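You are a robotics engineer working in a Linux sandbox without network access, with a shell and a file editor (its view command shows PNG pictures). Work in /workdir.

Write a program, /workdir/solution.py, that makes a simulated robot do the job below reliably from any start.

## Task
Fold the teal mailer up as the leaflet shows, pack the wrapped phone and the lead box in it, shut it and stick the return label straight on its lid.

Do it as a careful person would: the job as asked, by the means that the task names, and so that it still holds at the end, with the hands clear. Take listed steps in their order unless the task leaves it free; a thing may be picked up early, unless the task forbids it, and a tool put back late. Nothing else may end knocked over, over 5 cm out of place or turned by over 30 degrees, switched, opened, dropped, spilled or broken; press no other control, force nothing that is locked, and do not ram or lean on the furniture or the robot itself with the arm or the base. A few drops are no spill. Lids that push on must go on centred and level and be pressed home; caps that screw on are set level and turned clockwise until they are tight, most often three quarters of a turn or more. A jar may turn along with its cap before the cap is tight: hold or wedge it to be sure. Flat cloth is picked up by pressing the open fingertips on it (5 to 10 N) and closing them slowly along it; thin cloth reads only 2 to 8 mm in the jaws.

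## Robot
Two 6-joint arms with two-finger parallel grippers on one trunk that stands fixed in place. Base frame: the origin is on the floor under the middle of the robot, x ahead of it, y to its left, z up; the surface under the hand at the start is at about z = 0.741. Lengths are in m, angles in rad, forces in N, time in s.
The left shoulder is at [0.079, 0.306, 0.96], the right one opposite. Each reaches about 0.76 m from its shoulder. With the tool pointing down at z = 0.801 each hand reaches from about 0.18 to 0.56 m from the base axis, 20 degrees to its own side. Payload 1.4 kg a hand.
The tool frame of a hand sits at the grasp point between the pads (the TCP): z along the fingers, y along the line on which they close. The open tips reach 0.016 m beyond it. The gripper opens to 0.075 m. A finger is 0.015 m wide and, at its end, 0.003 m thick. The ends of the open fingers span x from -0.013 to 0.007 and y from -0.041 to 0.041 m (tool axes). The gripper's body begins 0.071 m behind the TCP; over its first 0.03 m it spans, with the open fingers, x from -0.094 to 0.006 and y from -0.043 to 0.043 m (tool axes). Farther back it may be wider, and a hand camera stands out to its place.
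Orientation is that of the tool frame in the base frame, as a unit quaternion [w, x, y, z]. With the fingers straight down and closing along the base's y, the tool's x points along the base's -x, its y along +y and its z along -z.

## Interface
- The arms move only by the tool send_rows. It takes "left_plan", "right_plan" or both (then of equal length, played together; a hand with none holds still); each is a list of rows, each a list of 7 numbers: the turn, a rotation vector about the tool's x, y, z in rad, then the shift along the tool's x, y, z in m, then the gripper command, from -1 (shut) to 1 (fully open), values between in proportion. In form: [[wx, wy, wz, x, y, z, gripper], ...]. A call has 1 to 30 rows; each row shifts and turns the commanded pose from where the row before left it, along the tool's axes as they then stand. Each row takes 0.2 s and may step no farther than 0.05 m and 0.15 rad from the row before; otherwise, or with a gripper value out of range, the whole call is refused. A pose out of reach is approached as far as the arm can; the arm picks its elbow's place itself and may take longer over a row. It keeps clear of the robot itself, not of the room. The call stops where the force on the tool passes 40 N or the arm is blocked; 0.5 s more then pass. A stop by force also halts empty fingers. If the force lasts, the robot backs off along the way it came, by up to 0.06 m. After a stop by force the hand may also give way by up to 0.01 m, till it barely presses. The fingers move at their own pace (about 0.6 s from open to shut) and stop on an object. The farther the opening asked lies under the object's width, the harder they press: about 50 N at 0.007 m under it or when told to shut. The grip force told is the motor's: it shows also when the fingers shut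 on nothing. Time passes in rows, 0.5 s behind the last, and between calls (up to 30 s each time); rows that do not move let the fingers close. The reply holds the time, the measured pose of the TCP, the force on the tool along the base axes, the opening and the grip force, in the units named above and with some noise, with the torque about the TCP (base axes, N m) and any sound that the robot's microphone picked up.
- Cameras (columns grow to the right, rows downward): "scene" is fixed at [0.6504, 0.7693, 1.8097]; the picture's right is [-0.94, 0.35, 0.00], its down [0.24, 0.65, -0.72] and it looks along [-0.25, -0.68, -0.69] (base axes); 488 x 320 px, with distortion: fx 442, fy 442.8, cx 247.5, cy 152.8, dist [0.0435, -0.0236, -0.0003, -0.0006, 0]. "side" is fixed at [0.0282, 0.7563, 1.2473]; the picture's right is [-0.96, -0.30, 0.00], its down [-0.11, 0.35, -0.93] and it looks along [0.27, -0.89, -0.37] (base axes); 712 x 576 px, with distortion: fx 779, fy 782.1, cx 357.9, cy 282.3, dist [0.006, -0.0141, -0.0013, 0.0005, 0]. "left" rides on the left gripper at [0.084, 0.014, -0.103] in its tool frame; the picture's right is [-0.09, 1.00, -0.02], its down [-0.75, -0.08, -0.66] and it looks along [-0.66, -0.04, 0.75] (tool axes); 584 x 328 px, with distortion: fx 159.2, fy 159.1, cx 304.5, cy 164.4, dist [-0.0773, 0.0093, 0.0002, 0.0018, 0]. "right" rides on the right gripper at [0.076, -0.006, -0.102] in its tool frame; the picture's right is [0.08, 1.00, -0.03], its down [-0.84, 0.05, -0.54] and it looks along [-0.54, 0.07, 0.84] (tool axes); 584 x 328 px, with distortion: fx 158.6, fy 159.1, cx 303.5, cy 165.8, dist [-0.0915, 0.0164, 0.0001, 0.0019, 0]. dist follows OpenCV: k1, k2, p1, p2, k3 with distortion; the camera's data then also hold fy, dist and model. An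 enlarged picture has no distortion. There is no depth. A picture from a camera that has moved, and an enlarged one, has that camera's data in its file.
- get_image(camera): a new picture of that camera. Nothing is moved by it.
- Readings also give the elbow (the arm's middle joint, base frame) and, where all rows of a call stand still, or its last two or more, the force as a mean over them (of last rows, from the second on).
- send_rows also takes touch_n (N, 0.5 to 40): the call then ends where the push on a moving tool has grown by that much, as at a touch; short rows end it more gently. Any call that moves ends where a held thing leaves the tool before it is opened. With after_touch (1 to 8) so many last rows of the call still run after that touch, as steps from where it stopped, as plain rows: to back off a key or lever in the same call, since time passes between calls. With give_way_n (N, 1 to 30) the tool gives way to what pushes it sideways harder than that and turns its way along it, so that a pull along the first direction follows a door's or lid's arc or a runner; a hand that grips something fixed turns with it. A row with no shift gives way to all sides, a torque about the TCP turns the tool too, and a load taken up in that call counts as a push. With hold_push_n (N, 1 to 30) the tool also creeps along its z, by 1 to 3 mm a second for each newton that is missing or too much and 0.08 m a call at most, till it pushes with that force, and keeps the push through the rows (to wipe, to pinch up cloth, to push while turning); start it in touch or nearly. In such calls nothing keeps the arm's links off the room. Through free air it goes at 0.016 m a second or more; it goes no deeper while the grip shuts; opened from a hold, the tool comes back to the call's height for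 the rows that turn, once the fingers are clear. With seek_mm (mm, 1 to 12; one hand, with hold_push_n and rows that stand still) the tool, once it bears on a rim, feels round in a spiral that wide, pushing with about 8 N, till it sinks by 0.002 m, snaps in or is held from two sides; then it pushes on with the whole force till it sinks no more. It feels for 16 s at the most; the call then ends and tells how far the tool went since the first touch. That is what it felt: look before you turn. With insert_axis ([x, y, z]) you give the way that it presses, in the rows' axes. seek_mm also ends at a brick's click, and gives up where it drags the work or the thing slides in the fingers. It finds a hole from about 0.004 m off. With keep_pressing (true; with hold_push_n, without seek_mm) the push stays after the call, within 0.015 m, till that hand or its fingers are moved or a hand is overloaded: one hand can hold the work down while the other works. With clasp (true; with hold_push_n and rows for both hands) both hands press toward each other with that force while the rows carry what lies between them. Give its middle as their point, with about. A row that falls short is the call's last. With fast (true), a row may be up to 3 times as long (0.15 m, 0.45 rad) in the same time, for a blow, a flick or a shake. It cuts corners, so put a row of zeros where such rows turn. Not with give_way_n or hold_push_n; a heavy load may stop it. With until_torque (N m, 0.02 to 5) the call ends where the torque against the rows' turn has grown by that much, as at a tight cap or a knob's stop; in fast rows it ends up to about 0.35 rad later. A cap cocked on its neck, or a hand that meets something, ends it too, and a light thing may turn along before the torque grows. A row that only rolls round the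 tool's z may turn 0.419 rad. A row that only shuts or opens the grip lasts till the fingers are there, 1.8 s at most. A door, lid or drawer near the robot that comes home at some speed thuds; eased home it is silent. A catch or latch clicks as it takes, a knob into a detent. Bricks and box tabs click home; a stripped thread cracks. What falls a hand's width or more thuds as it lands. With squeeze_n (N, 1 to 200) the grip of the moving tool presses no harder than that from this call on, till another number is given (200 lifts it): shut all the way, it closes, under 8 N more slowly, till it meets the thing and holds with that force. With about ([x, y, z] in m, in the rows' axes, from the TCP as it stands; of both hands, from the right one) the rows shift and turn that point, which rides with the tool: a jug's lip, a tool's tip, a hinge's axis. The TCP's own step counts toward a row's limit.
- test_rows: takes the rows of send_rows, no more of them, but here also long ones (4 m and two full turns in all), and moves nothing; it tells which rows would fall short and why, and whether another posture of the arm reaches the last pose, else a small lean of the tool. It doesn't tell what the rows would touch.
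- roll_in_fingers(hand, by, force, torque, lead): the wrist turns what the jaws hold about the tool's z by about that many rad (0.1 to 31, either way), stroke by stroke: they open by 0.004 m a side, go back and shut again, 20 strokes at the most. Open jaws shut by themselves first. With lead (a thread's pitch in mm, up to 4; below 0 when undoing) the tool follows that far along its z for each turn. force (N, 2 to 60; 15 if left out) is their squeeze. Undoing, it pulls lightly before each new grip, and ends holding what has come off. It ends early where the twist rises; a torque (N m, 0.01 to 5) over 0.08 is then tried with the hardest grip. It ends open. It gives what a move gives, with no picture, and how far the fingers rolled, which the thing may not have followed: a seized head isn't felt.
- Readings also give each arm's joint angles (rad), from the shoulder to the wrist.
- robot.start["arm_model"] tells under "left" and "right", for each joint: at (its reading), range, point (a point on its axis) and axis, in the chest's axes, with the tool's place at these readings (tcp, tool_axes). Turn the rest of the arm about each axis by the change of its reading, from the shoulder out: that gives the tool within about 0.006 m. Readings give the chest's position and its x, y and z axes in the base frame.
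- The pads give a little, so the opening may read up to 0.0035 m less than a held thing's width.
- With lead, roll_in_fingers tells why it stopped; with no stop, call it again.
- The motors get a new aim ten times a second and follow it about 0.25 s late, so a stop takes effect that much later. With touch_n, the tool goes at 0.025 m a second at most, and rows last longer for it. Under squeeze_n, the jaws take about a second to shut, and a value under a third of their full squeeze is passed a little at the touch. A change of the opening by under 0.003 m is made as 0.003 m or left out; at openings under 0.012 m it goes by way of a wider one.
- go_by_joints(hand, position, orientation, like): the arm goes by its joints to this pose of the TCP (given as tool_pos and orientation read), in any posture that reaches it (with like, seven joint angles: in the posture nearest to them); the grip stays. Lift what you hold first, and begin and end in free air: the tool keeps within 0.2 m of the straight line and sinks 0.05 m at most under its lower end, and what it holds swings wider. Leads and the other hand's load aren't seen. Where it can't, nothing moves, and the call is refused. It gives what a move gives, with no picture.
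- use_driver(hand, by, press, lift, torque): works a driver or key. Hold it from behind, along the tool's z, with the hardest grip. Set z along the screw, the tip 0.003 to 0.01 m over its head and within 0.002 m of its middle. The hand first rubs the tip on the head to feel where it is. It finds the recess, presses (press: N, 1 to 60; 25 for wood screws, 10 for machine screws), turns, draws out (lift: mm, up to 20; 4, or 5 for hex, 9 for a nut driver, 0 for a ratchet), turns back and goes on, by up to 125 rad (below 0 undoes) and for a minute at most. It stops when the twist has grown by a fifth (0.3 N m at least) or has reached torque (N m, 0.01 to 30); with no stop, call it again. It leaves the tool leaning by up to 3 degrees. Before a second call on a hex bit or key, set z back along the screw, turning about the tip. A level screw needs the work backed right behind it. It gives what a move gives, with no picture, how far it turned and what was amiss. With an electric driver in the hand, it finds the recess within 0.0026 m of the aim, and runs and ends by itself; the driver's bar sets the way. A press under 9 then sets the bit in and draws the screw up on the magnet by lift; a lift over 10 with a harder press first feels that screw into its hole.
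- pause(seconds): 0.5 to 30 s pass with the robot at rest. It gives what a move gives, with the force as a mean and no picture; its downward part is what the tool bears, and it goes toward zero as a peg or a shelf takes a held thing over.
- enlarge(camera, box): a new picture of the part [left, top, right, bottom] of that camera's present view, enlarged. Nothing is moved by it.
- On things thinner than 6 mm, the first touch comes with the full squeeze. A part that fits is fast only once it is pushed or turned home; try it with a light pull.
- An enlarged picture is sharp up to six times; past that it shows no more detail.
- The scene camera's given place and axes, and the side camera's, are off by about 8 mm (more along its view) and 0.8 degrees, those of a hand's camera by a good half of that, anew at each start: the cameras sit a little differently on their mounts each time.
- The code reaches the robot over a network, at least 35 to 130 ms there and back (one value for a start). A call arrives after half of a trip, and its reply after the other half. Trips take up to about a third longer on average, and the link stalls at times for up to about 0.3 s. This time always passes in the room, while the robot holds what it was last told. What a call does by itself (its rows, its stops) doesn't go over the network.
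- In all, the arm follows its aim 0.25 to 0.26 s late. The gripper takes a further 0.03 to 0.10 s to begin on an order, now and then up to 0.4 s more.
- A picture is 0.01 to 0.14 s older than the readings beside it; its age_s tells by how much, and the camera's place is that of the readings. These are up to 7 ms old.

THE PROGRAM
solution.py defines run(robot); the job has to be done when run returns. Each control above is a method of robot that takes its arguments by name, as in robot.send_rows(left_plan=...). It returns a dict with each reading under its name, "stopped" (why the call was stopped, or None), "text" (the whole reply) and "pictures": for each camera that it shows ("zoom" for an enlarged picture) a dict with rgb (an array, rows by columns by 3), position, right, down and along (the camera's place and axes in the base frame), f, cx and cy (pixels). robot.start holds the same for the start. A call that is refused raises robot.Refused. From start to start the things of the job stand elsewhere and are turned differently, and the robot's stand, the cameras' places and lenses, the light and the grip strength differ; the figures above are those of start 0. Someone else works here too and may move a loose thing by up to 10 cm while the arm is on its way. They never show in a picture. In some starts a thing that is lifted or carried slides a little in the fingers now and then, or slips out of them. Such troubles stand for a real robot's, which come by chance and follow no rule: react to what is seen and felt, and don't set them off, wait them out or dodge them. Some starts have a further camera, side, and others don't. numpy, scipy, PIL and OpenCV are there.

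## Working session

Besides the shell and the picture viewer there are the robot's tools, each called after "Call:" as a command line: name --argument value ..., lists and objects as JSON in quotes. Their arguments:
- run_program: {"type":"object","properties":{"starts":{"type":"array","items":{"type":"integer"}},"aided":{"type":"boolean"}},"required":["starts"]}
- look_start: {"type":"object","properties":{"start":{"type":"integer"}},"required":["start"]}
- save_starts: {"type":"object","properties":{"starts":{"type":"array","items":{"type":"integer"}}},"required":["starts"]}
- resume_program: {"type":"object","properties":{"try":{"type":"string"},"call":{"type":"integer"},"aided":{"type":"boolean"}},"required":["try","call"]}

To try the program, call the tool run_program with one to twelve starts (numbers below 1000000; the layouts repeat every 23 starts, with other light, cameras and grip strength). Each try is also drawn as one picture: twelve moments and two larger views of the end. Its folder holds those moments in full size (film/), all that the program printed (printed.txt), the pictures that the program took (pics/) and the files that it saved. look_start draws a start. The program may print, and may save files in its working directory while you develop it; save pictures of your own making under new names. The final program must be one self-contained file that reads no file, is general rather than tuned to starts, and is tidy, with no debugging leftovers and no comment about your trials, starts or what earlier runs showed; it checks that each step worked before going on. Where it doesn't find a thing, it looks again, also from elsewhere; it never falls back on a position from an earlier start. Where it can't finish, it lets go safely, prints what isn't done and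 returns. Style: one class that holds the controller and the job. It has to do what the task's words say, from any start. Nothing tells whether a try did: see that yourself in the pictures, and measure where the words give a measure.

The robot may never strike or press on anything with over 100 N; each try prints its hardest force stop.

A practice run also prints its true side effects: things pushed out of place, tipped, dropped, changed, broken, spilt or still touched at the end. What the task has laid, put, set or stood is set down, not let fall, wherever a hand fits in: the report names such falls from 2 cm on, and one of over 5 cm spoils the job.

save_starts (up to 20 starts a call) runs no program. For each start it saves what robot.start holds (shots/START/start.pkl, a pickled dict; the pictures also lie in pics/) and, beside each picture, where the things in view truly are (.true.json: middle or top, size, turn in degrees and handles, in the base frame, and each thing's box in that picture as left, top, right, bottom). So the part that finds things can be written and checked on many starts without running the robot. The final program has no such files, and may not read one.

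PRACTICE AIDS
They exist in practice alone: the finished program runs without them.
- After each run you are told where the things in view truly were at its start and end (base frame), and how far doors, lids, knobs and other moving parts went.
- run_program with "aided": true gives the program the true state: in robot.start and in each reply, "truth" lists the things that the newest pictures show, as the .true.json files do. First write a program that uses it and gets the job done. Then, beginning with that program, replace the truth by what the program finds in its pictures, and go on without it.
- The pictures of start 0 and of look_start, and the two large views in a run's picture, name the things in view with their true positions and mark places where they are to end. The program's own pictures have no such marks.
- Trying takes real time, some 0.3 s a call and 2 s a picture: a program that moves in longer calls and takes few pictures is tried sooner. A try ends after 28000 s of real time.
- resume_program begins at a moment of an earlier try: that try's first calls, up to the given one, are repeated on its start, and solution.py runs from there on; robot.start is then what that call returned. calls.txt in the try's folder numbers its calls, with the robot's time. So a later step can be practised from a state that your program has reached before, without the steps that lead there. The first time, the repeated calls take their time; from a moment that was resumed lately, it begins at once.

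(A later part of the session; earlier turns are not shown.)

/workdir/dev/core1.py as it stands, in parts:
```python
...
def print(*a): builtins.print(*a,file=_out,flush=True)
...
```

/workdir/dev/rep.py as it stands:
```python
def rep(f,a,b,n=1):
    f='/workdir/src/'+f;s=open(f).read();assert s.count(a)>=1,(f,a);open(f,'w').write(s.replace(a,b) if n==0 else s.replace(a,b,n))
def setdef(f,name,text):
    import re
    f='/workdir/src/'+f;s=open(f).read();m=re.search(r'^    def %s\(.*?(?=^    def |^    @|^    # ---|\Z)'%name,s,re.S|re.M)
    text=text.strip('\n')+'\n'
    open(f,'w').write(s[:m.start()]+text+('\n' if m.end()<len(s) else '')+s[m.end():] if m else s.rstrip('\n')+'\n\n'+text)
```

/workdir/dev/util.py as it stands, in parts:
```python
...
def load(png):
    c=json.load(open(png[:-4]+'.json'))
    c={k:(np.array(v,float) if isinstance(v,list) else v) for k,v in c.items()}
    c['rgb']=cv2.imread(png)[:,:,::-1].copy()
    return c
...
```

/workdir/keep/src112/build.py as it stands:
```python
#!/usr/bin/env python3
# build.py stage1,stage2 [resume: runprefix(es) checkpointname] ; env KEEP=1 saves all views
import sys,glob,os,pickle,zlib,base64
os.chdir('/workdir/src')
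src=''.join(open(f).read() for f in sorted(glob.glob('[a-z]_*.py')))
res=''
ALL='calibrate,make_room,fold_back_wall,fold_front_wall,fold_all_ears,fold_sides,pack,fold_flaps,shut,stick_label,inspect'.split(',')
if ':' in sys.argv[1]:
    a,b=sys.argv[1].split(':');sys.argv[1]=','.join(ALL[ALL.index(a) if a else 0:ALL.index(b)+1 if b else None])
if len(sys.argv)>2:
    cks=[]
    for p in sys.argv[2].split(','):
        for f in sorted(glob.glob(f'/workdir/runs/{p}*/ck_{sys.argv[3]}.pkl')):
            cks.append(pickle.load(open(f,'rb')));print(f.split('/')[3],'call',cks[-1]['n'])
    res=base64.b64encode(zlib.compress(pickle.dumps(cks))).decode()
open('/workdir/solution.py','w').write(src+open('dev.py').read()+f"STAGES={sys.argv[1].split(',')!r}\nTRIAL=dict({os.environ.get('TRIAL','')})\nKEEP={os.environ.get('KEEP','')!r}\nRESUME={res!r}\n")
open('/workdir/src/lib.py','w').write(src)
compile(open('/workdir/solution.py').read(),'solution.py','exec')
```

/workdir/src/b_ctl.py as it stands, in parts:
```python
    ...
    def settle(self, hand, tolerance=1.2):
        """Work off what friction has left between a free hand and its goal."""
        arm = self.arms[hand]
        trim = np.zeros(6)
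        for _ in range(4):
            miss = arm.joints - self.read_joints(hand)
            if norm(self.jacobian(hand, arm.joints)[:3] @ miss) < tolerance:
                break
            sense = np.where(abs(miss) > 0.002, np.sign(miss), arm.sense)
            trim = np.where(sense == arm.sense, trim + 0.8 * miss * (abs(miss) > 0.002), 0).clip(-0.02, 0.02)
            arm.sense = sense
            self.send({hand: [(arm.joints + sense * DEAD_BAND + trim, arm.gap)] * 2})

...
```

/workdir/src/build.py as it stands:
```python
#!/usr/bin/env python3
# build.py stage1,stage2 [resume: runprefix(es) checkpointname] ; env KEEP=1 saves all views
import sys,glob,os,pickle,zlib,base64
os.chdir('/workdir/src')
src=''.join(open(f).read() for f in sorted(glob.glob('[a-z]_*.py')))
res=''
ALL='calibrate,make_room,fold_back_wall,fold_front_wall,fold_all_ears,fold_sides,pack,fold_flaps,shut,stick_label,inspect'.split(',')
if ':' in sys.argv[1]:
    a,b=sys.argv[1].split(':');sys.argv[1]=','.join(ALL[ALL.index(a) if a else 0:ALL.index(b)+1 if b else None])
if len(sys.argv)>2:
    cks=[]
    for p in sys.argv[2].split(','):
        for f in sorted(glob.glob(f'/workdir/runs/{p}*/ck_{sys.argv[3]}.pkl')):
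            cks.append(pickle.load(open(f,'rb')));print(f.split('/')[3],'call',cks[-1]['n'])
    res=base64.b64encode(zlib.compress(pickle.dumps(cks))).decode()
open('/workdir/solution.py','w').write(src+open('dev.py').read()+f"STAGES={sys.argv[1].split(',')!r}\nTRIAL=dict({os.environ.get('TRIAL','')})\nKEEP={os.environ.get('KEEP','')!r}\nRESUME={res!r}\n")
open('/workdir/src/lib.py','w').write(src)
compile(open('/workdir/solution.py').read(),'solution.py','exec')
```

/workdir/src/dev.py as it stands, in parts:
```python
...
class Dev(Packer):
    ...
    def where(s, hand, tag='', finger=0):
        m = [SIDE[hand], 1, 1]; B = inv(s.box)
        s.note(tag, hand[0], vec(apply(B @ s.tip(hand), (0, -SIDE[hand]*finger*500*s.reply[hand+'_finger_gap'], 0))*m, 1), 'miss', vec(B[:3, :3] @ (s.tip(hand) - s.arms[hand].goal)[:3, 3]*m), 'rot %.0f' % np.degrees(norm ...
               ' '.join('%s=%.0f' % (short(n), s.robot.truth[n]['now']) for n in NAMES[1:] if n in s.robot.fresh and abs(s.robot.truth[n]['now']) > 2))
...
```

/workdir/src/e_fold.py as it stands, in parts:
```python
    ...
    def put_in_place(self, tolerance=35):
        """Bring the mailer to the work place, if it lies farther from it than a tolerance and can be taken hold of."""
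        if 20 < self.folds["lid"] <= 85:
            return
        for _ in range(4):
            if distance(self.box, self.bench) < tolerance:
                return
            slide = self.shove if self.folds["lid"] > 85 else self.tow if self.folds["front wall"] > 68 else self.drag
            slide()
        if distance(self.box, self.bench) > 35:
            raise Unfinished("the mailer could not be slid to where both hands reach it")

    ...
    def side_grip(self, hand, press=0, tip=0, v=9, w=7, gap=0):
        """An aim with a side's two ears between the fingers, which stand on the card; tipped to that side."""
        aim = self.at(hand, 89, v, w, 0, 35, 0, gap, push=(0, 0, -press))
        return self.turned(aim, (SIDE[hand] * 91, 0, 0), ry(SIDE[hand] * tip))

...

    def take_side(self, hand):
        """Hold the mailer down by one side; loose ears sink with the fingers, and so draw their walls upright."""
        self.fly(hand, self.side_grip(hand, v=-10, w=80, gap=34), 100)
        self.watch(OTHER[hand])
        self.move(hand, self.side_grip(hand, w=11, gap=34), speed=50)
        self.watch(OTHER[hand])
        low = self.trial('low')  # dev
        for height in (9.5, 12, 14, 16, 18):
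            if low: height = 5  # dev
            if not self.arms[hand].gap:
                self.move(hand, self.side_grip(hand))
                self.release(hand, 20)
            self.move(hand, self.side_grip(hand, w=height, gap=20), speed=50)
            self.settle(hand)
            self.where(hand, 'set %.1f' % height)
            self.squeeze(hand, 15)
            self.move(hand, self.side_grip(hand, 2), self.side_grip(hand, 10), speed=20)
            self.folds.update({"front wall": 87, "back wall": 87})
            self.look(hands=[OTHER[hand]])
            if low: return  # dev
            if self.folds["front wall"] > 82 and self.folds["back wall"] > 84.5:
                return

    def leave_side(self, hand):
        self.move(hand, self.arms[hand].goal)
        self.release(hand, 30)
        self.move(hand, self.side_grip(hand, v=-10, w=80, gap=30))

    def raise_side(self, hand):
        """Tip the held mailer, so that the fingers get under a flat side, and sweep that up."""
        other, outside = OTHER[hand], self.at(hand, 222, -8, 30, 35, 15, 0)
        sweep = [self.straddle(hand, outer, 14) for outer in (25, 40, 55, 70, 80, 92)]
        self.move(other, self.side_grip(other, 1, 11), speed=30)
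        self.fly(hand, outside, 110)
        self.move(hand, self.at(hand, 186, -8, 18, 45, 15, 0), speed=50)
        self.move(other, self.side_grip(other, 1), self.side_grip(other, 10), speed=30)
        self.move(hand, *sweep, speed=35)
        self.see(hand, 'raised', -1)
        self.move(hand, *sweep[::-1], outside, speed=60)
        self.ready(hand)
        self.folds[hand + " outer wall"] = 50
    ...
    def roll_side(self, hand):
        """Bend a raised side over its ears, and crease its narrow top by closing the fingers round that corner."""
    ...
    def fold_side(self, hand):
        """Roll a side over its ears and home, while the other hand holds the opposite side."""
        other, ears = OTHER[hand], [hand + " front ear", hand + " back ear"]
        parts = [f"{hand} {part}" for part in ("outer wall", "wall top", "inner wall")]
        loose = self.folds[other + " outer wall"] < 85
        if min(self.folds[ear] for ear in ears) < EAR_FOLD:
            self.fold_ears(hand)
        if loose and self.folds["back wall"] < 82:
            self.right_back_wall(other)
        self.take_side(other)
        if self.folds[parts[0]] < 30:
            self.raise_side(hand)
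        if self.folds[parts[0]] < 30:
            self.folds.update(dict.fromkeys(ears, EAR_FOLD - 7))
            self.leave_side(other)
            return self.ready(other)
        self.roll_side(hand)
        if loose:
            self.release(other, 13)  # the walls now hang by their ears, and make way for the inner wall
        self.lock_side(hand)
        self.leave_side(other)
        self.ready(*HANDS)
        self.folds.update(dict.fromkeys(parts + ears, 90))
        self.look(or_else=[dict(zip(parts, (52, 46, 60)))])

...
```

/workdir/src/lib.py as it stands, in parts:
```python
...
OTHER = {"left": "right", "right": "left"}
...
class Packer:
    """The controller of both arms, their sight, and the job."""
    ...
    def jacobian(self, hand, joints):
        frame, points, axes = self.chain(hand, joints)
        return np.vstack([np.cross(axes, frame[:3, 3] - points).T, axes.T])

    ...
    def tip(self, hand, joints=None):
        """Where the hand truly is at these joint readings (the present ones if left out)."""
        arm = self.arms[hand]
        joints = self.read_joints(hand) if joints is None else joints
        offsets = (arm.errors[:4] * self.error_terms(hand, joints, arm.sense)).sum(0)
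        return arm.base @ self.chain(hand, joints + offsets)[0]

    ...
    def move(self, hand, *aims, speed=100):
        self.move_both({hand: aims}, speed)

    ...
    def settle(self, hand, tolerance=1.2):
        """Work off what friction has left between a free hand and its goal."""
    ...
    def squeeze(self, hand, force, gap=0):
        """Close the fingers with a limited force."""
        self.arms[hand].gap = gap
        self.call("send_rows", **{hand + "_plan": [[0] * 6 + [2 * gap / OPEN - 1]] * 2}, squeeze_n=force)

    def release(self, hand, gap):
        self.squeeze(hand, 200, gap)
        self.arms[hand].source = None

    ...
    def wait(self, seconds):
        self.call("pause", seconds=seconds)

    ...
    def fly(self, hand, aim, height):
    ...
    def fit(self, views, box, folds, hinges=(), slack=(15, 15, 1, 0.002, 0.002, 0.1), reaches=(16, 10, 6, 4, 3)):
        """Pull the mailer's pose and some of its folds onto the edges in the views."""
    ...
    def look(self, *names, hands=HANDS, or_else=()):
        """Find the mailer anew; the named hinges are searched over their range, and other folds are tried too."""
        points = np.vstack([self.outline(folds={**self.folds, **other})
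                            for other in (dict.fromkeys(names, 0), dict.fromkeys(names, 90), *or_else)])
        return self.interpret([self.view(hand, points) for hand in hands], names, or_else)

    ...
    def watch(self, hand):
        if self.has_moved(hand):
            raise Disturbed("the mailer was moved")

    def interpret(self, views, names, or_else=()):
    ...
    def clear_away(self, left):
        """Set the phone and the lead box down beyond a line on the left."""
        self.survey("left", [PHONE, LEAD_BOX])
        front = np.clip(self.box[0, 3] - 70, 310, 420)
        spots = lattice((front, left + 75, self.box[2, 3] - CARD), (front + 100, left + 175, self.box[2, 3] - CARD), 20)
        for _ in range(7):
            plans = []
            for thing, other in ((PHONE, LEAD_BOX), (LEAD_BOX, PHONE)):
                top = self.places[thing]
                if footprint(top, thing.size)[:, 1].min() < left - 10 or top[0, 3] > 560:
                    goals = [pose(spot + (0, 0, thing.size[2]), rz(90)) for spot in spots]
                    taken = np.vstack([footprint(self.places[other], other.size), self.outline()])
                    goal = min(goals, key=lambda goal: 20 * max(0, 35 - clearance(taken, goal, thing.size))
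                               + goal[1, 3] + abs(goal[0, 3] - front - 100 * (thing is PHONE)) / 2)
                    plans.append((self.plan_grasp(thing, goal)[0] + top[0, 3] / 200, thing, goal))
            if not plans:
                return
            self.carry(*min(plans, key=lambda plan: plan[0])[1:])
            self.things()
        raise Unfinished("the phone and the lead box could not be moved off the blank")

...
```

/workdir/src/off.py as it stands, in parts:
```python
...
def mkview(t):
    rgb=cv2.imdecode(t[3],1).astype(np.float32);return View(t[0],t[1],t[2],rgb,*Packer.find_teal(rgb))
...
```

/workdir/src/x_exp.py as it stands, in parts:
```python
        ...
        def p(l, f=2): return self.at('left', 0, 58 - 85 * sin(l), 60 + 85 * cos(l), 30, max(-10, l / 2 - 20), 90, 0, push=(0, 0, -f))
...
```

```bash
cd /workdir; for d in runs/112_*; do echo -n "$(basename $d|cut -c10-) "; grep -E "\] set .* r \(" $d/out.txt | head -6 | sed -E 's/.*set ([0-9.]+) r \([^)]*\) miss (\([^)]*\)).*/\1\2/' | tr '\n' ' '; echo; done; cat dev/S; cat dev/mkck.py
```

```text
23 7.0(-1,0,-0) 10.5(-0,-0,1) 13.1(0,-1,-2) 15.0(-2,0,0) 16.4(-1,-1,1) 18.4(-2,-1,1) 
24 7.0(1,2,1) 10.5(-0,0,1) 12.3(4,-5,-4) 14.1(3,-3,-3) 15.3(-2,-2,-1) 17.8(-2,-1,1) 
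25 7.0(-0,-1,-0) 10.5(-1,0,0) 12.1(-2,-0,1) 13.7(0,-5,-3) 
26 7.0(1,-1,-1) 10.5(0,-1,-1) 13.3(-2,1,0) 15.7(-2,-1,1) 15.0(-0,-1,-0) 7.0(0,-1,-1) 
29 7.0(-0,2,0) 10.5(-1,1,1) 11.4(-1,1,-0) 
30 7.0(2,1,-0) 10.5(1,1,-0) 12.6(2,1,1) 14.5(2,-1,-2) 12.6(-3,2,3) 7.0(1,-1,-2) 
31 7.0(4,-1,-2) 10.5(-0,1,1) 
33 7.0(0,3,2) 10.5(0,-1,0) 
36 7.0(2,-0,-1) 10.5(-0,1,-0) 12.2(-1,0,-1) 
38 7.0(2,1,-0) 10.5(0,2,-0) 12.2(3,-2,-2) 
43 7.0(0,0,-0) 10.5(0,-0,0) 13.2(2,-2,-2) 
44 7.0(0,2,0) 10.5(-3,-0,1) 12.5(-2,-1,1) 14.4(-0,-0,-1) 
#!/bin/bash
# S run from to [width]: compact part of a run's log
for d in /workdir/runs/$1; do echo "# ${d##*/}"; sed -n "${2:+/checkpoint $2/}${2:-1},/checkpoint $3/p" $d/out.txt 2>/dev/null >/dev/null; if [ -z "$2" ]; then A=1; else A="/checkpoint $2/"; fi; sed -n "$A,/checkpoint ${3:-zzz}/p" $d/out.txt | grep -v "checkpoint\|MISREAD\|left the tool" | sed 's/ tilt 0//; s/ t[0-9]* c[0-9]*\]/]/; s/rot [0-9] //; s/err \[[-0-3. ]*\] -\?0.[0-9] //' | grep -E "${4:-.}" | cut -c1-${5:-150}; done
def mkck(run,base,call,nth):
    D=f'/workdir/runs/{run}/';ck=pickle.load(open(D+f'ck_{base}.pkl','rb'));j=job(run+'/',base) if 0 else Packer.__new__(Packer);j.__dict__.update(ck['d'])
    L=np.loadtxt(D+'lag.txt');idx=[i for i,l in enumerate(L) if l[0]==1 and abs(l[1]-10)<1e-6];i=idx[nth]
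    j.box,j.folds=pickle.load(open(D+'look%04d.pkl'%call,'rb'))['after'];key=[]
    for h,a in j.arms.items():
        l=[l for l in L[:i+1] if l[0]==SIDE[h]][-1];a.joints=l[2:8];a.sense=l[14:20];a.push=np.array([0,0,-l[1]]);a.goal=j.tip(h,a.joints)
        a.sent=a.joints+a.sense*DEAD_BAND+a.push@j.jacobian(h,a.joints)[:3]/STIFFNESS;a.command=j.chain(h,a.sent)[0];a.gap=0;key+=np.insert(l[8:14],2,0).tolist()
        print(h,apply(inv(j.box),a.goal[:3,3]),apply(inv(j.box),j.tip(h,l[8:14])[:3,3]))
    ck['d'].update(box=j.box,folds=j.folds,arms=j.arms);pickle.dump(dict(d=ck['d'],n=call,key=key),open(D+'ck_mid.pkl','wb'))
```

```bash
cd /workdir; cat dev/T; cat src/off.py | cut -c1-240; cat src/rep.py
```

```text
#!/bin/bash
# run python from stdin with off.py loaded
rm -f /workdir/view/a.png; cd /workdir/src; (echo "from off import *"; cat) > /workdir/src/tmp0.py; python3 tmp0.py
import pickle,glob,sys,numpy as np,cv2
sys.path.insert(0,'/workdir/src')
from lib import *
from rep import *
np.set_printoptions(suppress=True, linewidth=220, precision=1)
def job(run,name):
    f=sorted(glob.glob(f'/workdir/runs/{run}*/ck_{name}.pkl'))[0]
    j=Packer.__new__(Packer);j.__dict__.update(pickle.load(open(f,'rb'))['d']);j.note=print;return j
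def mkview(t):
    rgb=cv2.imdecode(t[3],1).astype(np.float32);return View(t[0],t[1],t[2],rgb,*Packer.find_teal(rgb))
G=np.array(list(product(np.arange(-208,210,6.),np.arange(-112,280,6.),[0])));G=np.vstack([G[panel_at(G)<255],EDGES.place-0.6*EDGES.outward]);GP=panel_at(G);G,GP=G[GP<255],GP[GP<255]
def skin(j,folds=None):
    f=(j.box@panel_frames(folds or j.folds))[GP];return np.einsum('nij,nj->ni',f[:,:3,:3],G)+f[:,:3,3]
def sbox(p,lo,hi):
    b=abs(p-np.add(lo,hi)/2)-np.subtract(hi,lo)/2;return norm(np.maximum(b,0),axis=1)+np.minimum(b.max(1),0)
def sdf(T,gap,pts):
    p=apply(inv(T),pts);d=-p[:,2];Z=[0,14,28,47,61,70,86]
    e=np.interp(d,Z,[-6,-18,-30,-47,-70,-98,-98]);t=np.minimum(np.interp(d,Z,[2.3,4.5,6.7,14,20,24,24]),max(43-gap/2,12));y=abs(p[:,1])-gap/2
    b=np.c_[np.maximum(p[:,0]-6,(e-p[:,0])*.72),np.maximum(-y if gap>1 else -9,(y-t)*.97),np.maximum(-d,d-86)]
    cyl=np.c_[norm(p[:,:2]-(-44,0),axis=1)-32,abs(d-160)-55]
    S=lambda b:norm(np.maximum(b,0),axis=1)+np.minimum(b.max(1),0)
    return dict(fin=S(b),body=np.minimum(sbox(p,(-98,-43,-108),(6,43,-86)),S(cyl)),cam=np.minimum(sbox(p,(70,-25,-150),(103,25,-112)),sbox(p,(-20,-6,-140),(75,6,-125))))
def short(n): return ''.join(w[0] for w in n.split()) if 'wing' not in n else n[0]+'W'
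def cmd(j,h,a,s=1):
    q=j.solve(h,a.pose);return j.chain(h,q+s*np.array(a.push)@j.jacobian(h,q)[:3]/STIFFNESS)
def apart(j,h,a,b,modes=((0,0),(1,1))):
    R=[]
    for s,t in modes:
        A,B=cmd(j,h,a,s),cmd(j,OTHER[h],b,t)
        seg=lambda P:np.vstack([np.linspace(a,b,12) for a,b in zip(P[2:],P[3:])])
        R.append((min(d.min() for d in sdf(B[0],b.gap,j.bulk(Aim(A[0],a.gap))).values()),norm(seg(A[1])[:,None]-seg(B[1]),axis=2).min()))
    return np.min(R,axis=0)
def rate(j,hand,aim,folds=None,lim=8):
    """short text of what is tight at an aim"""
    out=[];gap=aim.gap or 0
    s=j.shortfall(hand,aim.pose,aim.push)
    if s>.6: out.append('REACH%.0f'%s)
    B=j.bulk(Aim(aim.pose,gap));h=B[2*len(FINGER):,2].min()-j.box[2,3]
    if h<32: out.append('table%.0f'%h)
    for k,d in sdf(aim.pose,gap,skin(j,folds)).items():
        for i,n in enumerate(NAMES):
            m=d[GP==i].min()
            if m<(lim if k!='fin' else lim/2): out.append('%s/%s%.0f'%(k[0],short(n),m))
    o=j.arms[OTHER[hand]];m,k=apart(j,hand,Aim(aim.pose,gap,aim.push),Aim(o.goal,o.gap,o.push))
    if m<25: out.append('OTHER%.0f'%m)
    if k<100: out.append('ARMS%.0f'%k)
    return ' '.join(out)
class Dry(Packer):
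    def read_joints(s,h): return s.arms[h].joints
    def send(s,p): return True
    def wait(s,t): pass
    def squeeze(s,h,f,gap=0):
        s.arms[h].gap=gap;return 1.8
    def shot(s,*a,**k): pass
    def where(s,*a,**k): pass
    snap=report=things=peek=see=checkpoint=where
    def ang(s,n): return 0
    def opening(s,h): return s.arms[h].gap
    def look(s,*names,**k):
        for n in names: s.folds[n]=88
    def settle(s,*a): pass
    def trial(s,*a): pass
    def against(s,hand,name,angle,*a,**k):
        r=Packer.against(s,hand,name,angle,*a,**k);i0=NAMES.index(name);p=apply(inv(s.box@panel_frames({**s.folds,name:angle})[i0]),s.bulk(r)[:2*len(FINGER)]);p=p[panel_at(p)==i0];s.touch[r.pose.tobytes()]=abs(p[p[:,2].argmax(),:2]).round()
    def track(s,hand,aim,count):
        m=s.memo.get(aim.pose.tobytes(),{})
        r=rate(s,hand,Aim(aim.pose,s.arms[hand].gap if aim.gap is None else aim.gap),{**s.folds,**m},s.lim)
        if r and r!=s.last: print(' ',hand[0],(apply(inv(s.box),aim.pose[:3,3])*(SIDE[hand],1,1)).round().astype(int),*[round(x) for x in m.values()],r,s.touch.get(aim.pose.tobytes(),''))
        s.last=r
        try: return Packer.track(s,hand,aim,count)
        except Unfinished: s.arms[hand].goal=aim.pose;s.arms[hand].joints=s.solve(hand,aim.pose);print('  UNREACHABLE');return []
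def dry(run,name,X=400,Y=0,yaw=-90,**folds):
    j=job(run,name);j.__class__=Dry;j.memo={};j.touch={};j.lim=8;j.note=lambda *a:0;j.last='';j.box=pose((X,Y,j.box[2,3]),rz(yaw))
    for n in NAMES: j.folds[n]=folds.get(short(n),0)
    for h,a in j.arms.items(): a.goal=j.rest_pose(h);a.joints=j.solve(h,a.goal);a.push=np.zeros(3);a.astray=False
    return j
def overlay(j,views,w=520,crop=True):
    r=[]
    for v in views:
        im=np.clip(v.rgb*1.25,0,255).astype(np.uint8)[...,::-1].copy();im[v.vote==0]=im[v.vote==0]//2+(60,0,60);k=3;im=cv2.resize(im,None,fx=k,fy=k)
        px=j.visible_edges(v,j.box,j.folds)[1]
        for p in px: cv2.circle(im,tuple(np.int32(p*k+1).tolist()),2,(0,0,255),-1)
        if crop and len(px):
            c=(px.min(0)+px.max(0))/2*k;h=(np.ptp(px,axis=0)/(1,.7)).max()*k*.58
            im=cv2.getRectSubPix(im,(int(2*h),int(1.4*h)),tuple(c))
        r.append(cv2.resize(im[::-1,::-1],(w,int(.7*w)),interpolation=cv2.INTER_AREA))
    return np.hstack(r)
def relook(code):
    a,b,c=code.split('/');d=pickle.load(open(f'/workdir/runs/{a}_start{b}/look{int(c):04d}.pkl','rb'))
    j=Packer.__new__(Packer);j.locked=d.get('locked',set());j.box=d['box'];j.folds=dict(d['folds']);V=[mkview(v) for v in d['views']];j.found=j.interpret(V,list(d['ranges']));return j,V,d

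import json
def pics(run):
    R=[]
    for f in sorted(glob.glob(f'/workdir/runs/{run}/pics/*_zoom.json'),key=lambda f:int(f.split('/')[-1].split('_')[0])):
        c=json.load(open(f));c['n']=int(f.split('/')[-1].split('_')[0]);c['file']=f[:-4]+'png';R.append(c)
    return R
def picview(c):
    rgb=cv2.GaussianBlur(cv2.imread(c['file'])[...,::-1].astype(np.float32),(0,0),.7)
    return View(Packer.camera_pose(c),c['f'],np.array([c['cx'],c['cy']]),rgb,None,None)
def surveys(run):
    P=pics(run);R=[];k=0
    while k<len(P)-3:
        if all(P[k+i]['n']==P[k]['n']+i and norm(np.subtract(P[k+i]['position'],P[k]['position']))<.002 for i in range(4)): R.append(P[k:k+4]);k+=4
        else: k+=1
    return R
def ortho(views,around,half):
    steps=np.arange(-half,half+1.);grid=np.dstack([*np.meshgrid(steps,steps),np.zeros((len(steps),)*2)])+around
    return cv2.GaussianBlur(np.max([Packer.sample(v.rgb,Packer.project(v,grid),0) for v in views],axis=0),(0,0),.7)
def rep(f,a,b,n=1):
    f='/workdir/src/'+f;s=open(f).read();assert s.count(a)>=1,(f,a);open(f,'w').write(s.replace(a,b) if n==0 else s.replace(a,b,n))
def setdef(f,name,text):
    import re
    f='/workdir/src/'+f;s=open(f).read();m=re.search(r'^    def %s\(.*?(?=^    def |^    @|^    # ---|\Z)'%name,s,re.S|re.M)
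    text=text.strip('\n')+'\n'
    open(f,'w').write(s[:m.start()]+text+('\n' if m.end()<len(s) else '')+s[m.end():] if m else s.rstrip('\n')+'\n\n'+text)
```

```bash
cd /workdir; nproc; dev/T <<'E'
from multiprocessing import Pool
F=[]
for f in sorted(glob.glob('/workdir/runs/11[02-6]_*/look*.pkl')+glob.glob('/workdir/runs/10[5-9]_*/look*.pkl')):
    d=pickle.load(open(f,'rb'))
    if len(d['views'])==1 and d['folds']['front wall']==87 and d['folds']['back wall']==87 and d['folds']['left outer wall']<85 and d['folds']['left outer wall']>30 and 'front wall' in d['truth'] and 'back wall' in d['truth']: F.append(f)
print(len(F))
def one(f):
    d=pickle.load(open(f,'rb'));V=[mkview(v) for v in d['views']];R=[d['truth']['front wall']['now'],d['truth']['back wall']['now']]
    for var in range(3):
        j=Packer.__new__(Packer);j.box=d['box'];j.folds=dict(d['folds'])
        if var>=1: j.folds.update({'right front ear':89.5,'right back ear':89.5})
        r=j.interpret(V,[])
        if var==2:
            r=j.fit(V,j.box,j.folds,['front wall','back wall','lid','left front ear','left back ear','left outer wall','left wall top','tuck flap'],reaches=(6,4,3,3)); j.folds=r.folds
        R+=[j.folds['front wall']-R[0],j.folds['back wall']-R[1]]
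    return R+[d['truth'].get('right front ear',{}).get('now',np.nan),d['truth'].get('right back ear',{}).get('now',np.nan)]
with Pool(4) as p: R=np.array(p.map(one,F))
np.save('/tmp/R.npy',R);pickle.dump(F,open('/tmp/F.pkl','wb'))
print(np.nanmean(R,0),np.nanstd(R,0));print(np.nanpercentile(R,[2,10,90,98],axis=0))
import collections
g=collections.defaultdict(list)
for f,r in zip(F,R): g[f.split('/')[3]].append(r)
for k,v in g.items(): print(k,len(v),np.mean(v,0)[2:8])
E
```

```text
2
73
[86.2 85.4 -1.5 -0.2 -1.5 -0.3 -1.6 -1.5 89.2 88.4] [2.1 2.3 0.5 0.8 0.5 0.6 0.5 0.7 2.2 4.1]
[[82.7 81.4 -2.6 -1.1 -2.6 -1.  -2.8 -3.8 86.1 72.4]
 [84.3 82.3 -2.2 -0.8 -2.2 -0.8 -2.4 -2.2 87.  87. ]
 [89.3 88.5 -0.9  0.4 -1.   0.2 -1.  -0.9 91.2 90.5]
 [91.9 90.  -0.8  2.3 -0.8  2.1 -0.9 -0.6 94.2 92.1]]
112_start23 7 [-1.2 -0.4 -1.3 -0.4 -1.4 -1.1]
112_start24 12 [-2.3  0.1 -2.3  0.1 -2.5 -1.8]
112_start25 3 [-1.4  0.1 -1.4  0.1 -1.6 -1.3]
112_start26 19 [-1.2  0.1 -1.2 -0.2 -1.2 -1.2]
112_start29 2 [-0.7 -0.5 -0.7 -0.5 -0.8 -1. ]
112_start30 15 [-1.5 -0.6 -1.6 -0.6 -1.6 -2.2]
112_start31 1 [-1.6 -0.4 -1.6 -0.4 -1.7 -0. ]
112_start33 1 [-1.4 -0.3 -1.4 -0.3 -1.6 -1.3]
112_start36 2 [-1.3 -0.3 -1.3 -0.3 -1.5 -1.1]
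112_start38 2 [-0.9 -0.4 -0.9 -0.4 -1.1 -0.9]
112_start43 2 [-1.7 -0.8 -1.8 -0.8 -2.  -1.5]
112_start44 3 [-1.  -0.6 -0.9 -0.6 -1.  -1.4]
115_start30 4 [-1.5 -0.4 -1.5 -0.3 -1.6 -1.6]
```

```bash
cd /workdir/src; python3 - <<'E'
from rep import *
setdef('e_fold.py','take_side','''
    def take_side(self, hand):
        """Hold the mailer down by one side."""
        height = 9 if self.folds[hand + " outer wall"] > 85 else 7
        self.fly(hand, self.side_grip(hand, v=-10, w=80, gap=34), 100)
        self.watch(OTHER[hand])
        self.move(hand, self.side_grip(hand, w=height + 2, gap=34), speed=50)
        self.watch(OTHER[hand])
        self.move(hand, self.side_grip(hand, w=height, gap=20), speed=50)
        self.settle(hand)
        self.pinch_side(hand)

    def pinch_side(self, hand):
        """Pinch a side, at first lightly so that loose ears can turn as they sink, and stand the fingers on the card."""
        self.where(hand, 'set 0')
        self.squeeze(hand, 6)
        self.move(hand, self.side_grip(hand, 2), self.side_grip(hand, 14), speed=20)
        self.where(hand, 'low')
        self.wait(1)
        self.move(hand, self.side_grip(hand, 10))
        self.squeeze(hand, 20)
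        self.where(hand, 'held')
        self.folds.update({"front wall": 87, "back wall": 87, hand + " front ear": 89, hand + " back ear": 89})
        self.look(hands=[OTHER[hand]])

    def square_walls(self, hand):
        """Draw the front and back walls to just short of square, as a side needs them, by pinching their ears higher."""
        rise, (front, back) = 3, (86.1, 87.4)
        for tolerance in (1.8, 2.4, 2.4, 2.4, 2.7, 3, 3.5):
            short = np.array([front - self.folds["front wall"], back - self.folds["back wall"]])
            if short.max() < tolerance and short.min() > -2.4:
                return
            rise = np.clip(rise + 0.8 * min(short.mean(), short.min() + 1.5), 0, 13)
            floor = self.tip(hand)[2, 3]
            self.move(hand, self.side_grip(hand, 2))
            self.release(hand, 20)
            height = 4
            for _ in range(8):
                self.move(hand, self.side_grip(hand, w=height, gap=20), speed=30)
                lack = floor + rise - self.tip(hand)[2, 3]
                self.where(hand, 'climb %.1f %.1f' % (rise, lack))
                if lack < 0.6:
                    break
                height += min(0.7 * lack, 3)
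            rise -= lack
            self.pinch_side(hand)
''')
rep('e_fold.py','''        self.roll_side(hand)
        if loose:
            self.release(other, 13)  # the walls now hang by their ears, and make way for the inner wall
''','''        if loose:
            self.square_walls(other)
        self.roll_side(hand)
        self.where(other, 'hold')
''')
E
grep -n "def " e_fold.py | sed -n '34,50p'; ./build.py fold_sides 112_start30,112_start26,112_start24 fold_all_ears
```

```text
314:    def fold_ears(self, hand):
326:    def straddle(self, hand, outer, bend):
335:    def side_grip(self, hand, press=0, tip=0, v=9, w=7, gap=0):
340:    def right_back_wall(self, hand):
342:        def ear(angle, gap=0, press=0, w=32):
360:    def take_side(self, hand):
371:    def pinch_side(self, hand):
384:    def square_walls(self, hand):
406:    def leave_side(self, hand):
411:    def raise_side(self, hand):
426:    def roll_side(self, hand):
428:        def jaws(gap, press=0, force=0.8, u=92, w=43):
446:    def fold_side(self, hand):
472:    def lock_side(self, hand):
474:        def pinch(w, gap=0, press=0):
493:    def fold_wing(self, hand):
495:        def finger(angle, radius=38, gap=None):
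112_start30 call 344
112_start26 call 331
112_start24 call 336
```

Call:
resume_program --try "112_start30" --call 344 --aided true

```text
start 30: the program ran to its end; ended at 820 s after 192 calls; force stops 0; side effects: none; picture: runs/117_start30/film.png
truly, at the start (base frame, m): teal mailer middle [0.333, 0.009, 0.749], turned -100.0 degrees; wrapped phone middle [0.435, 0.205, 0.758], turned -160.0 degrees; teal mailer inside top [0.336, 0.008, 0.75], turned -100.0 degrees; lead box middle [0.236, 0.217, 0.757], turned -21.0 degrees; return label middle [0.515, -0.289, 0.823], turned -116.0 degrees; teal mailer right outer wall middle [0.312, -0.109, 0.749], turned to -0.0 degrees (shut 90.0, open 0.0); teal mailer left inner wall middle [0.364, 0.188, 0.749], turned to 0.0 degrees (shut 90.0, open 0.0); teal mailer right wall top middle [0.306, -0.14, 0.749], turned to -0.0 degrees (shut 90.0, open 0.0); teal mailer left wall top middle [0.359, 0.158, 0.749], turned to -0.0 degrees (shut 90.0, open 0.0); teal mailer right inner wall middle [0.301, -0.171, 0.749], turned to -0.0 degrees (shut 90.0, open 0.0); teal mailer left outer wall middle [0.353, 0.127, 0.749], turned to -0.0 degrees (shut 90.0, open 0.0); teal mailer right front ear middle [0.231, -0.088, 0.749], turned to -0.0 degrees (shut 90.0, open 0.0); teal mailer right back ear middle [0.395, -0.117, 0.749], turned to 0.0 degrees (shut 90.0, open 0.0); teal mailer left front ear middle [0.27, 0.134, 0.749], turned to -0.0 degrees (shut 90.0, open 0.0); teal mailer front wall middle [0.249, 0.023, 0.749], turned to -0.0 degrees (shut 90.0, open 0.0); teal mailer back wall middle [0.416, -0.006, 0.749], turned to 0.0 degrees (shut 90.0, open 0.0)
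truly, at the end (base frame, m): teal mailer middle [0.437, 0.087, 0.749], turned -93.0 degrees; wrapped phone middle [0.406, 0.418, 0.756], turned -92.0 degrees; teal mailer inside top [0.441, 0.086, 0.75], turned -93.0 degrees; lead box middle [0.309, 0.411, 0.757], turned -91.0 degrees; return label middle [0.515, -0.289, 0.823], turned -116.0 degrees; teal mailer right wall top middle [0.432, -0.002, 0.807], turned to 89.4 degrees (shut 90.0, open 0.0); teal mailer left wall top middle [0.443, 0.175, 0.807], turned to 89.4 degrees (shut 90.0, open 0.0); teal mailer right front ear middle [0.4, 0.0, 0.777], turned to 89.5 degrees (shut 90.0, open 0.0); teal mailer right lid wing middle [0.49, -0.021, 0.863], turned to -0.9 degrees (shut 90.0, open 0.0); teal mailer left front ear middle [0.411, 0.177, 0.777], turned to 89.5 degrees (shut 90.0, open 0.0); teal mailer left lid wing middle [0.502, 0.187, 0.863], turned to -0.8 degrees (shut 90.0, open 0.0); teal mailer right outer wall middle [0.432, -0.004, 0.778], turned to 89.6 degrees (shut 90.0, open 0.0); teal mailer right inner wall middle [0.432, 0.0, 0.778], turned to 91.0 degrees (shut 90.0, open 0.0); teal mailer left outer wall middle [0.443, 0.178, 0.778], turned to 89.6 degrees (shut 90.0, open 0.0); teal mailer left inner wall middle [0.442, 0.173, 0.778], turned to 91.0 degrees (shut 90.0, open 0.0); teal mailer right back ear middle [0.464, -0.004, 0.777], turned to 89.5 degrees (shut 90.0, open 0.0)
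truly, parts that move: teal mailer right outer wall turns from 90 (shut) to 0 (open) degrees: -0 at the start, -0 to 90.4 on the way, 89.6 at the end; teal mailer left inner wall turns from 90 (shut) to 0 (open) degrees: 0 at the start, 0 to 107.6 on the way, 91 at the end; teal mailer right wall top turns from 90 (shut) to 0 (open) degrees: -0 at the start, -0 to 102.5 on the way, 89.4 at the end; teal mailer left wall top turns from 90 (shut) to 0 (open) degrees: -0 at the start, -0 to 102.2 on the way, 89.4 at the end; teal mailer right inner wall turns from 90 (shut) to 0 (open) degrees: -0 at the start, -0 to 106.5 on the way, 91 at the end; teal mailer left outer wall turns from 90 (shut) to 0 (open) degrees: -0 at the start, -0 to 90.6 on the way, 89.6 at the end; teal mailer right front ear turns from 90 (shut) to 0 (open) degrees: -0 at the start, -0 to 91.1 on the way, 89.5 at the end; teal mailer right back ear turns from 90 (shut) to 0 (open) degrees: 0 at the start, 0 to 91 on the way, 89.5 at the end
```

```bash
cd /workdir; dev/Z '117_start30' "" fold_sides | cut -c1-140
```

```text
# 117_start30 
[346] 0.66 [433. 103.] -90.3 fw=83(84) bw=66(65) lfe=80(87) 
[349] 0.53 [434. 103.] -90.4 fw=83(84) bw=66(65) lfe=80(87) 
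[353] 0.57 [433. 103.] -89.7 fw=87(89) bw=66(66) lfe=80(87) 
[359] drawn r (88.5,18.3,19.9) miss (-0,-1,-10) gap 1.8  (1,1,0) yaw -1 fw=89 bw=92 lfe=87
[372] 0.53 [433. 103.] -90.8 fw=85 bw=81 lfe=80(87) 
[374] 0.76 [434. 102.] -90.8 fw=83(84) bw=81(81) lfe=80(87) 
[376] 0.66 [433. 102.] -90.8 fw=83(84) bw=81(81) lfe=80(87) 
[381] set 0 r (90.4,9.1,6.7) miss (1,0,-0) gap 19.9 fw=84 bw=81 lfe=87 rfe=87 rbe=86 
[383] low r (90.6,6.1,2.7) miss (2,-3,-4) gap 1.8 fw=85 bw=83 lfe=87 lbe=88 rfe=89 rbe=89 
[386] held r (90.5,8.2,4.2) miss (1,-1,-3) gap 1.8 fw=85 bw=83 lfe=87 lbe=88 rfe=88 rbe=89 
[387] 0.68 [434. 101.] -91.3 fw=84(85) bw=82(83) lfe=80(87) 
[396] raised l (80.8,-8.5,94.9) miss (3,-1,-2) gap 24.5  (6,2,0) yaw -1 lfe=90 low=90 lwt=9 liw=8
[400] 0.70 [434.  96.] -91.9 fw=84(85) bw=82(83) low=45 
[403] climb 6.1 4.4 r (88.2,11.9,4.8) miss (-1,3,1) gap 20.6 fw=84 bw=82 rfe=88 rbe=86 
[404] climb 6.1 2.7 r (87.2,12.8,6.5) miss (-2,4,-0) gap 20.6 fw=84 bw=82 rfe=88 rbe=86 
[405] climb 6.1 2.2 r (88.8,13.3,7.1) miss (-0,4,-2) gap 20.6 fw=84 bw=82 rfe=88 rbe=86 
[406] climb 6.1 2.3 r (89.8,11.6,6.9) miss (1,3,-3) gap 20.6 fw=84 bw=82 rfe=88 rbe=86 
[407] climb 6.1 2.7 r (90.7,10.8,6.6) miss (2,2,-5) gap 20.6 fw=84 bw=82 rfe=88 rbe=86 
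[408] climb 6.1 1.6 r (92.4,9.9,7.6) miss (3,1,-6) gap 20.6 fw=84 bw=82 rfe=88 rbe=86 
[409] climb 6.1 0.9 r (92.6,9.6,8.3) miss (4,1,-7) gap 20.6 fw=84 bw=82 rfe=88 rbe=86 
[410] climb 6.1 0.9 r (92.6,9.6,8.3) miss (4,1,-7) gap 20.6 fw=84 bw=82 rfe=88 rbe=86 
[410] set 0 r (92.6,9.6,8.3) miss (4,1,-7) gap 20.6 fw=84 bw=82 rfe=88 rbe=86 
[412] low r (92.6,6.5,1.8) miss (4,-2,-5) gap 1.8 fw=86 bw=87 rfe=90 rbe=90 
[415] held r (92.8,7.4,1.9) miss (4,-2,-5) gap 1.8 fw=86 bw=87 rfe=89 rbe=89 
[416] 0.69 [436.  92.] -92.0 fw=84(86) bw=87(87) 
[422] b55 l (54.3,-5.5,87.4) miss (0,3,5) gap 51.1  (1,1,0) yaw -0 lfe=90 low=90 lwt=43 liw=14
[427] j30 l (73.9,-4.4,69.9) miss (1,4,4) gap 30.1  (1,2,0) yaw -0 lfe=93 lbe=94 low=91 lwt=52 liw=11
[432] j18 l (83.3,-2.7,58.2) miss (1,6,4) gap 15.4  (1,2,0) yaw -0 lfe=90 low=90 lwt=100 liw=7
[437] bent l (44.8,-8.0,61.9) miss (-2,0,2) gap 53.6  (1,2,0) yaw -0 fw=86 lfe=90 low=90 lwt=86
[437] hold r (90.5,4.9,1.4) miss (5,-2,-6) gap 1.8  
  !! call 445 t711 ['left_plan']  heard: click, click 
[449] down l (92.7,-11.4,11.1) miss (2,-9,-7) gap 6.3  (1,3,0) yaw -1 fw=86 lfe=90 low=90 lwt=89 liw=91
[463] 0.64 [438.  93.] -92.6 fw=85 bw=87 
[465] 0.64 [438.  93.] -92.6 fw=85(87) bw=87(87) 
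[467] 0.57 [438.  93.] -92.6 fw=85(87) bw=87(87) 
[471] set 0 l (89.0,8.5,8.1) miss (0,-1,-1) gap 19.9 fw=87 bw=87 lfe=90 lbe=90 low=90 lwt=89 liw=91 rfe=88 
[473] low l (90.5,4.6,2.1) miss (2,-4,-5) gap 6.3 fw=87 bw=87 lfe=90 lbe=90 low=90 lwt=90 liw=91 rfe=88 
[476] held l (89.9,6.4,3.2) miss (1,-3,-4) gap 5.9 fw=87 bw=87 lfe=90 lbe=90 low=90 lwt=90 liw=91 rfe=88 
[477] 0.59 [438.  94.] -92.9 fw=85(87) bw=87(87) 
[486] raised r (81.3,-9.7,92.8) miss (3,-2,-4) gap 23.8  (-2,-0,0) yaw -1 row=90 rwt=8 riw=7
[490] 0.56 [438. 100.] -93.0 err [-0.  3.] 1.0 fw=85(87) bw=87(87) row=45 
[496] b55 r (54.0,-7.3,83.3) miss (-0,1,1) gap 51.1  (3,0,0) yaw -1 row=90 rwt=48 riw=14
[501] j30 r (73.7,-6.5,69.0) miss (1,2,3) gap 29.7  (3,0,0) yaw -1 row=90 rwt=54 riw=11
[506] j18 r (84.0,-5.5,56.6) miss (1,3,3) gap 13.6  (2,0,0) yaw -0 row=90 rwt=102 riw=7
[511] bent r (42.4,-8.3,62.1) miss (-3,-0,2) gap 56.3  (2,0,0) yaw -1 fw=87 row=90 rwt=86
[511] hold l (87.6,5.2,3.4) miss (4,-4,-4) gap 5.9  
  !! call 517 t800 ['right_plan']  heard: click, click 
[521] down r (91.3,-11.2,9.6) miss (0,-9,-8) gap 6.6  (2,0,0) yaw -0 fw=88 row=90 rwt=89 riw=91
[535] 0.42 [439.  96.] -92.4 fw=85 bw=87 
```

```bash
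cd /workdir; dev/T <<'E'
L=np.loadtxt('/workdir/runs/117_start30/lag.txt');j=job('117_start30','fold_sides')
R=[l for l in L if l[0]==1]
idx=[i for i,l in enumerate(R) if abs(l[1]-14)<1e-6]
i=idx[1]
for l in R[i-12:i+2]: print('%2.0f'%l[1],(1e3*(l[2:8]-R[i][2:8])).round(),(1e3*(l[8:14]-l[2:8])).round(),l[14:20])
print(R[i][2:8],R[i][20:]);print(j.box[:3,:3].T@j.jacobian('right',R[i][2:8])[:3])
E
```

```text
10 [  7.  13. -23.   7.  -6. -13.] [  3.   2.  10. -14.  -4.  -4.] [ 1.  -1.   0.2 -1.   1.  -1. ]
 1 [ -53.  -65.  167. -232. -150.   16.] [ -2.   5.   3. -15.  -6. -10.] [-1. -1.  1. -1. -1.  1.]
10 [  7.  10. -18.   9.  -2.  -7.] [  0.  13. -10.  12.   2.  -2.] [ 1.  1. -1.  1.  1. -1.]
 2 [1. 1. 0. 1. 0. 1.] [ -0.  12. -14.   1.   4.   3.] [-1. -1.  1. -1.  1.  1.]
 0 [-0.  8.  1. -9.  0.  3.] [-1.  3. -6. -4.  6.  1.] [-1.   0.2  1.  -1.   1.   1. ]
 0 [-0.  1. -1.  0.  0.  2.] [ -1.   8.  -5. -12.   6.   1.] [-1.  -1.  -0.1  0.2  1.   1. ]
 0 [-0. -3. -0.  7.  0.  2.] [ -4.  10.  -5. -14.   6.   1.] [-1.  -1.   0.   1.   1.   0.9]
 0 [-0. -7. -2. 12.  0.  2.] [-3. 12. -4. -8.  6.  3.] [-1.  -1.  -0.8  1.   1.   0.8]
 0 [ -0. -10.  -2.  17.   0.   2.] [-3. 16. -4. -8.  6.  2.] [-1.  -1.  -0.8  1.   1.   0.7]
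 0 [ -0. -14.  -3.  22.   0.   2.] [-4. 16. -2. -2.  6.  2.] [-1.  -1.  -1.   1.   0.9  0.6]
 0 [ -0. -17.  -3.  25.   0.   2.] [-4. 17. -2. -3.  6.  2.] [-1.  -1.  -1.   1.   0.9  0.4]
 0 [ -0. -18.  -4.  27.   0.   1.] [-4. 18. -1. -5.  6.  2.] [-1.  -1.  -1.   1.   0.9  0.1]
14 [0. 0. 0. 0. 0. 0.] [-3.  7.  6.  2. -5. -1.] [-0.8  1.   1.  -1.   1.  -0.7]
10 [0. 0. 0. 0. 0. 0.] [-3.  4. 11. -8. -3. -3.] [-0.8  1.   1.  -1.   1.  -0.7]
[0.8 0.8 1.7 0.2 2.  0.7] [ 0.  10.3  4.6  0.7 -0.2  0. ]
[[-367.   147.9  286.6  175.9  137.5  -43.9]
 [-314.3 -139.3 -270.  -165.7  114.    -0.1]
 [   0.  -460.4 -277.7  -76.6   46.7   -0.7]]
```

```bash
cd /workdir/src; python3 - <<'E'
from rep import *
setdef('e_fold.py','take_side','''
    def take_side(self, hand):
        """Hold the mailer down by one side."""
        height = 9 if self.folds[hand + " outer wall"] > 85 else 7
        self.fly(hand, self.side_grip(hand, v=-10, w=80, gap=34), 100)
        self.watch(OTHER[hand])
        self.move(hand, self.side_grip(hand, w=height + 2, gap=34), speed=50)
        self.watch(OTHER[hand])
        self.pinch_side(hand, height)
''')
setdef('e_fold.py','pinch_side','''
    def pinch_side(self, hand, height):
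        """Pinch a side at a height and stand the fingers on the card; how far they sank.

        The pinch is light at first, because loose ears must turn in it as they sink.
        """
        self.move(hand, self.side_grip(hand, w=height, gap=20), speed=50)
        self.settle(hand, 0.8)
        self.where(hand, 'set %.1f' % height)
        start = self.tip(hand)
        self.squeeze(hand, 6)
        self.move(hand, self.side_grip(hand, 2), self.side_grip(hand, 14), speed=20)
        self.wait(1)
        self.move(hand, self.side_grip(hand, 10))
        self.squeeze(hand, 20)
        self.where(hand, 'held')
        self.folds.update({"front wall": 87, "back wall": 87, hand + " front ear": 89, hand + " back ear": 89})
        self.look(hands=[OTHER[hand]])
        return (start - self.tip(hand))[2, 3]
''')
setdef('e_fold.py','square_walls','''
    def square_walls(self, hand):
        """Draw the front and back walls to just short of square, as a side needs them, by sinking their ears."""
        sink = 3
        for tolerance in (1.8, 2.4, 2.4, 2.4, 2.7, 3, 3.5):
            short = np.array([86.1 - self.folds["front wall"], 87.4 - self.folds["back wall"]])
            if short.max() < tolerance and short.min() > -2.4:
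                return
            floor = (self.tip(hand) - self.box)[2, 3]
            self.move(hand, self.side_grip(hand, 2))
            self.release(hand, 20)
            sink = self.pinch_side(hand, floor + np.clip(sink + min(short.mean(), short.min() + 1.5), 1, 13))
''')
rep('b_ctl.py','''        for _ in range(4):
            miss = arm.joints''','''        for _ in range(7):
            miss = arm.joints''')
rep('b_ctl.py','.clip(-0.02, 0.02)','.clip(-0.03, 0.03)')
E
./build.py :
```

```text
(no output)
```

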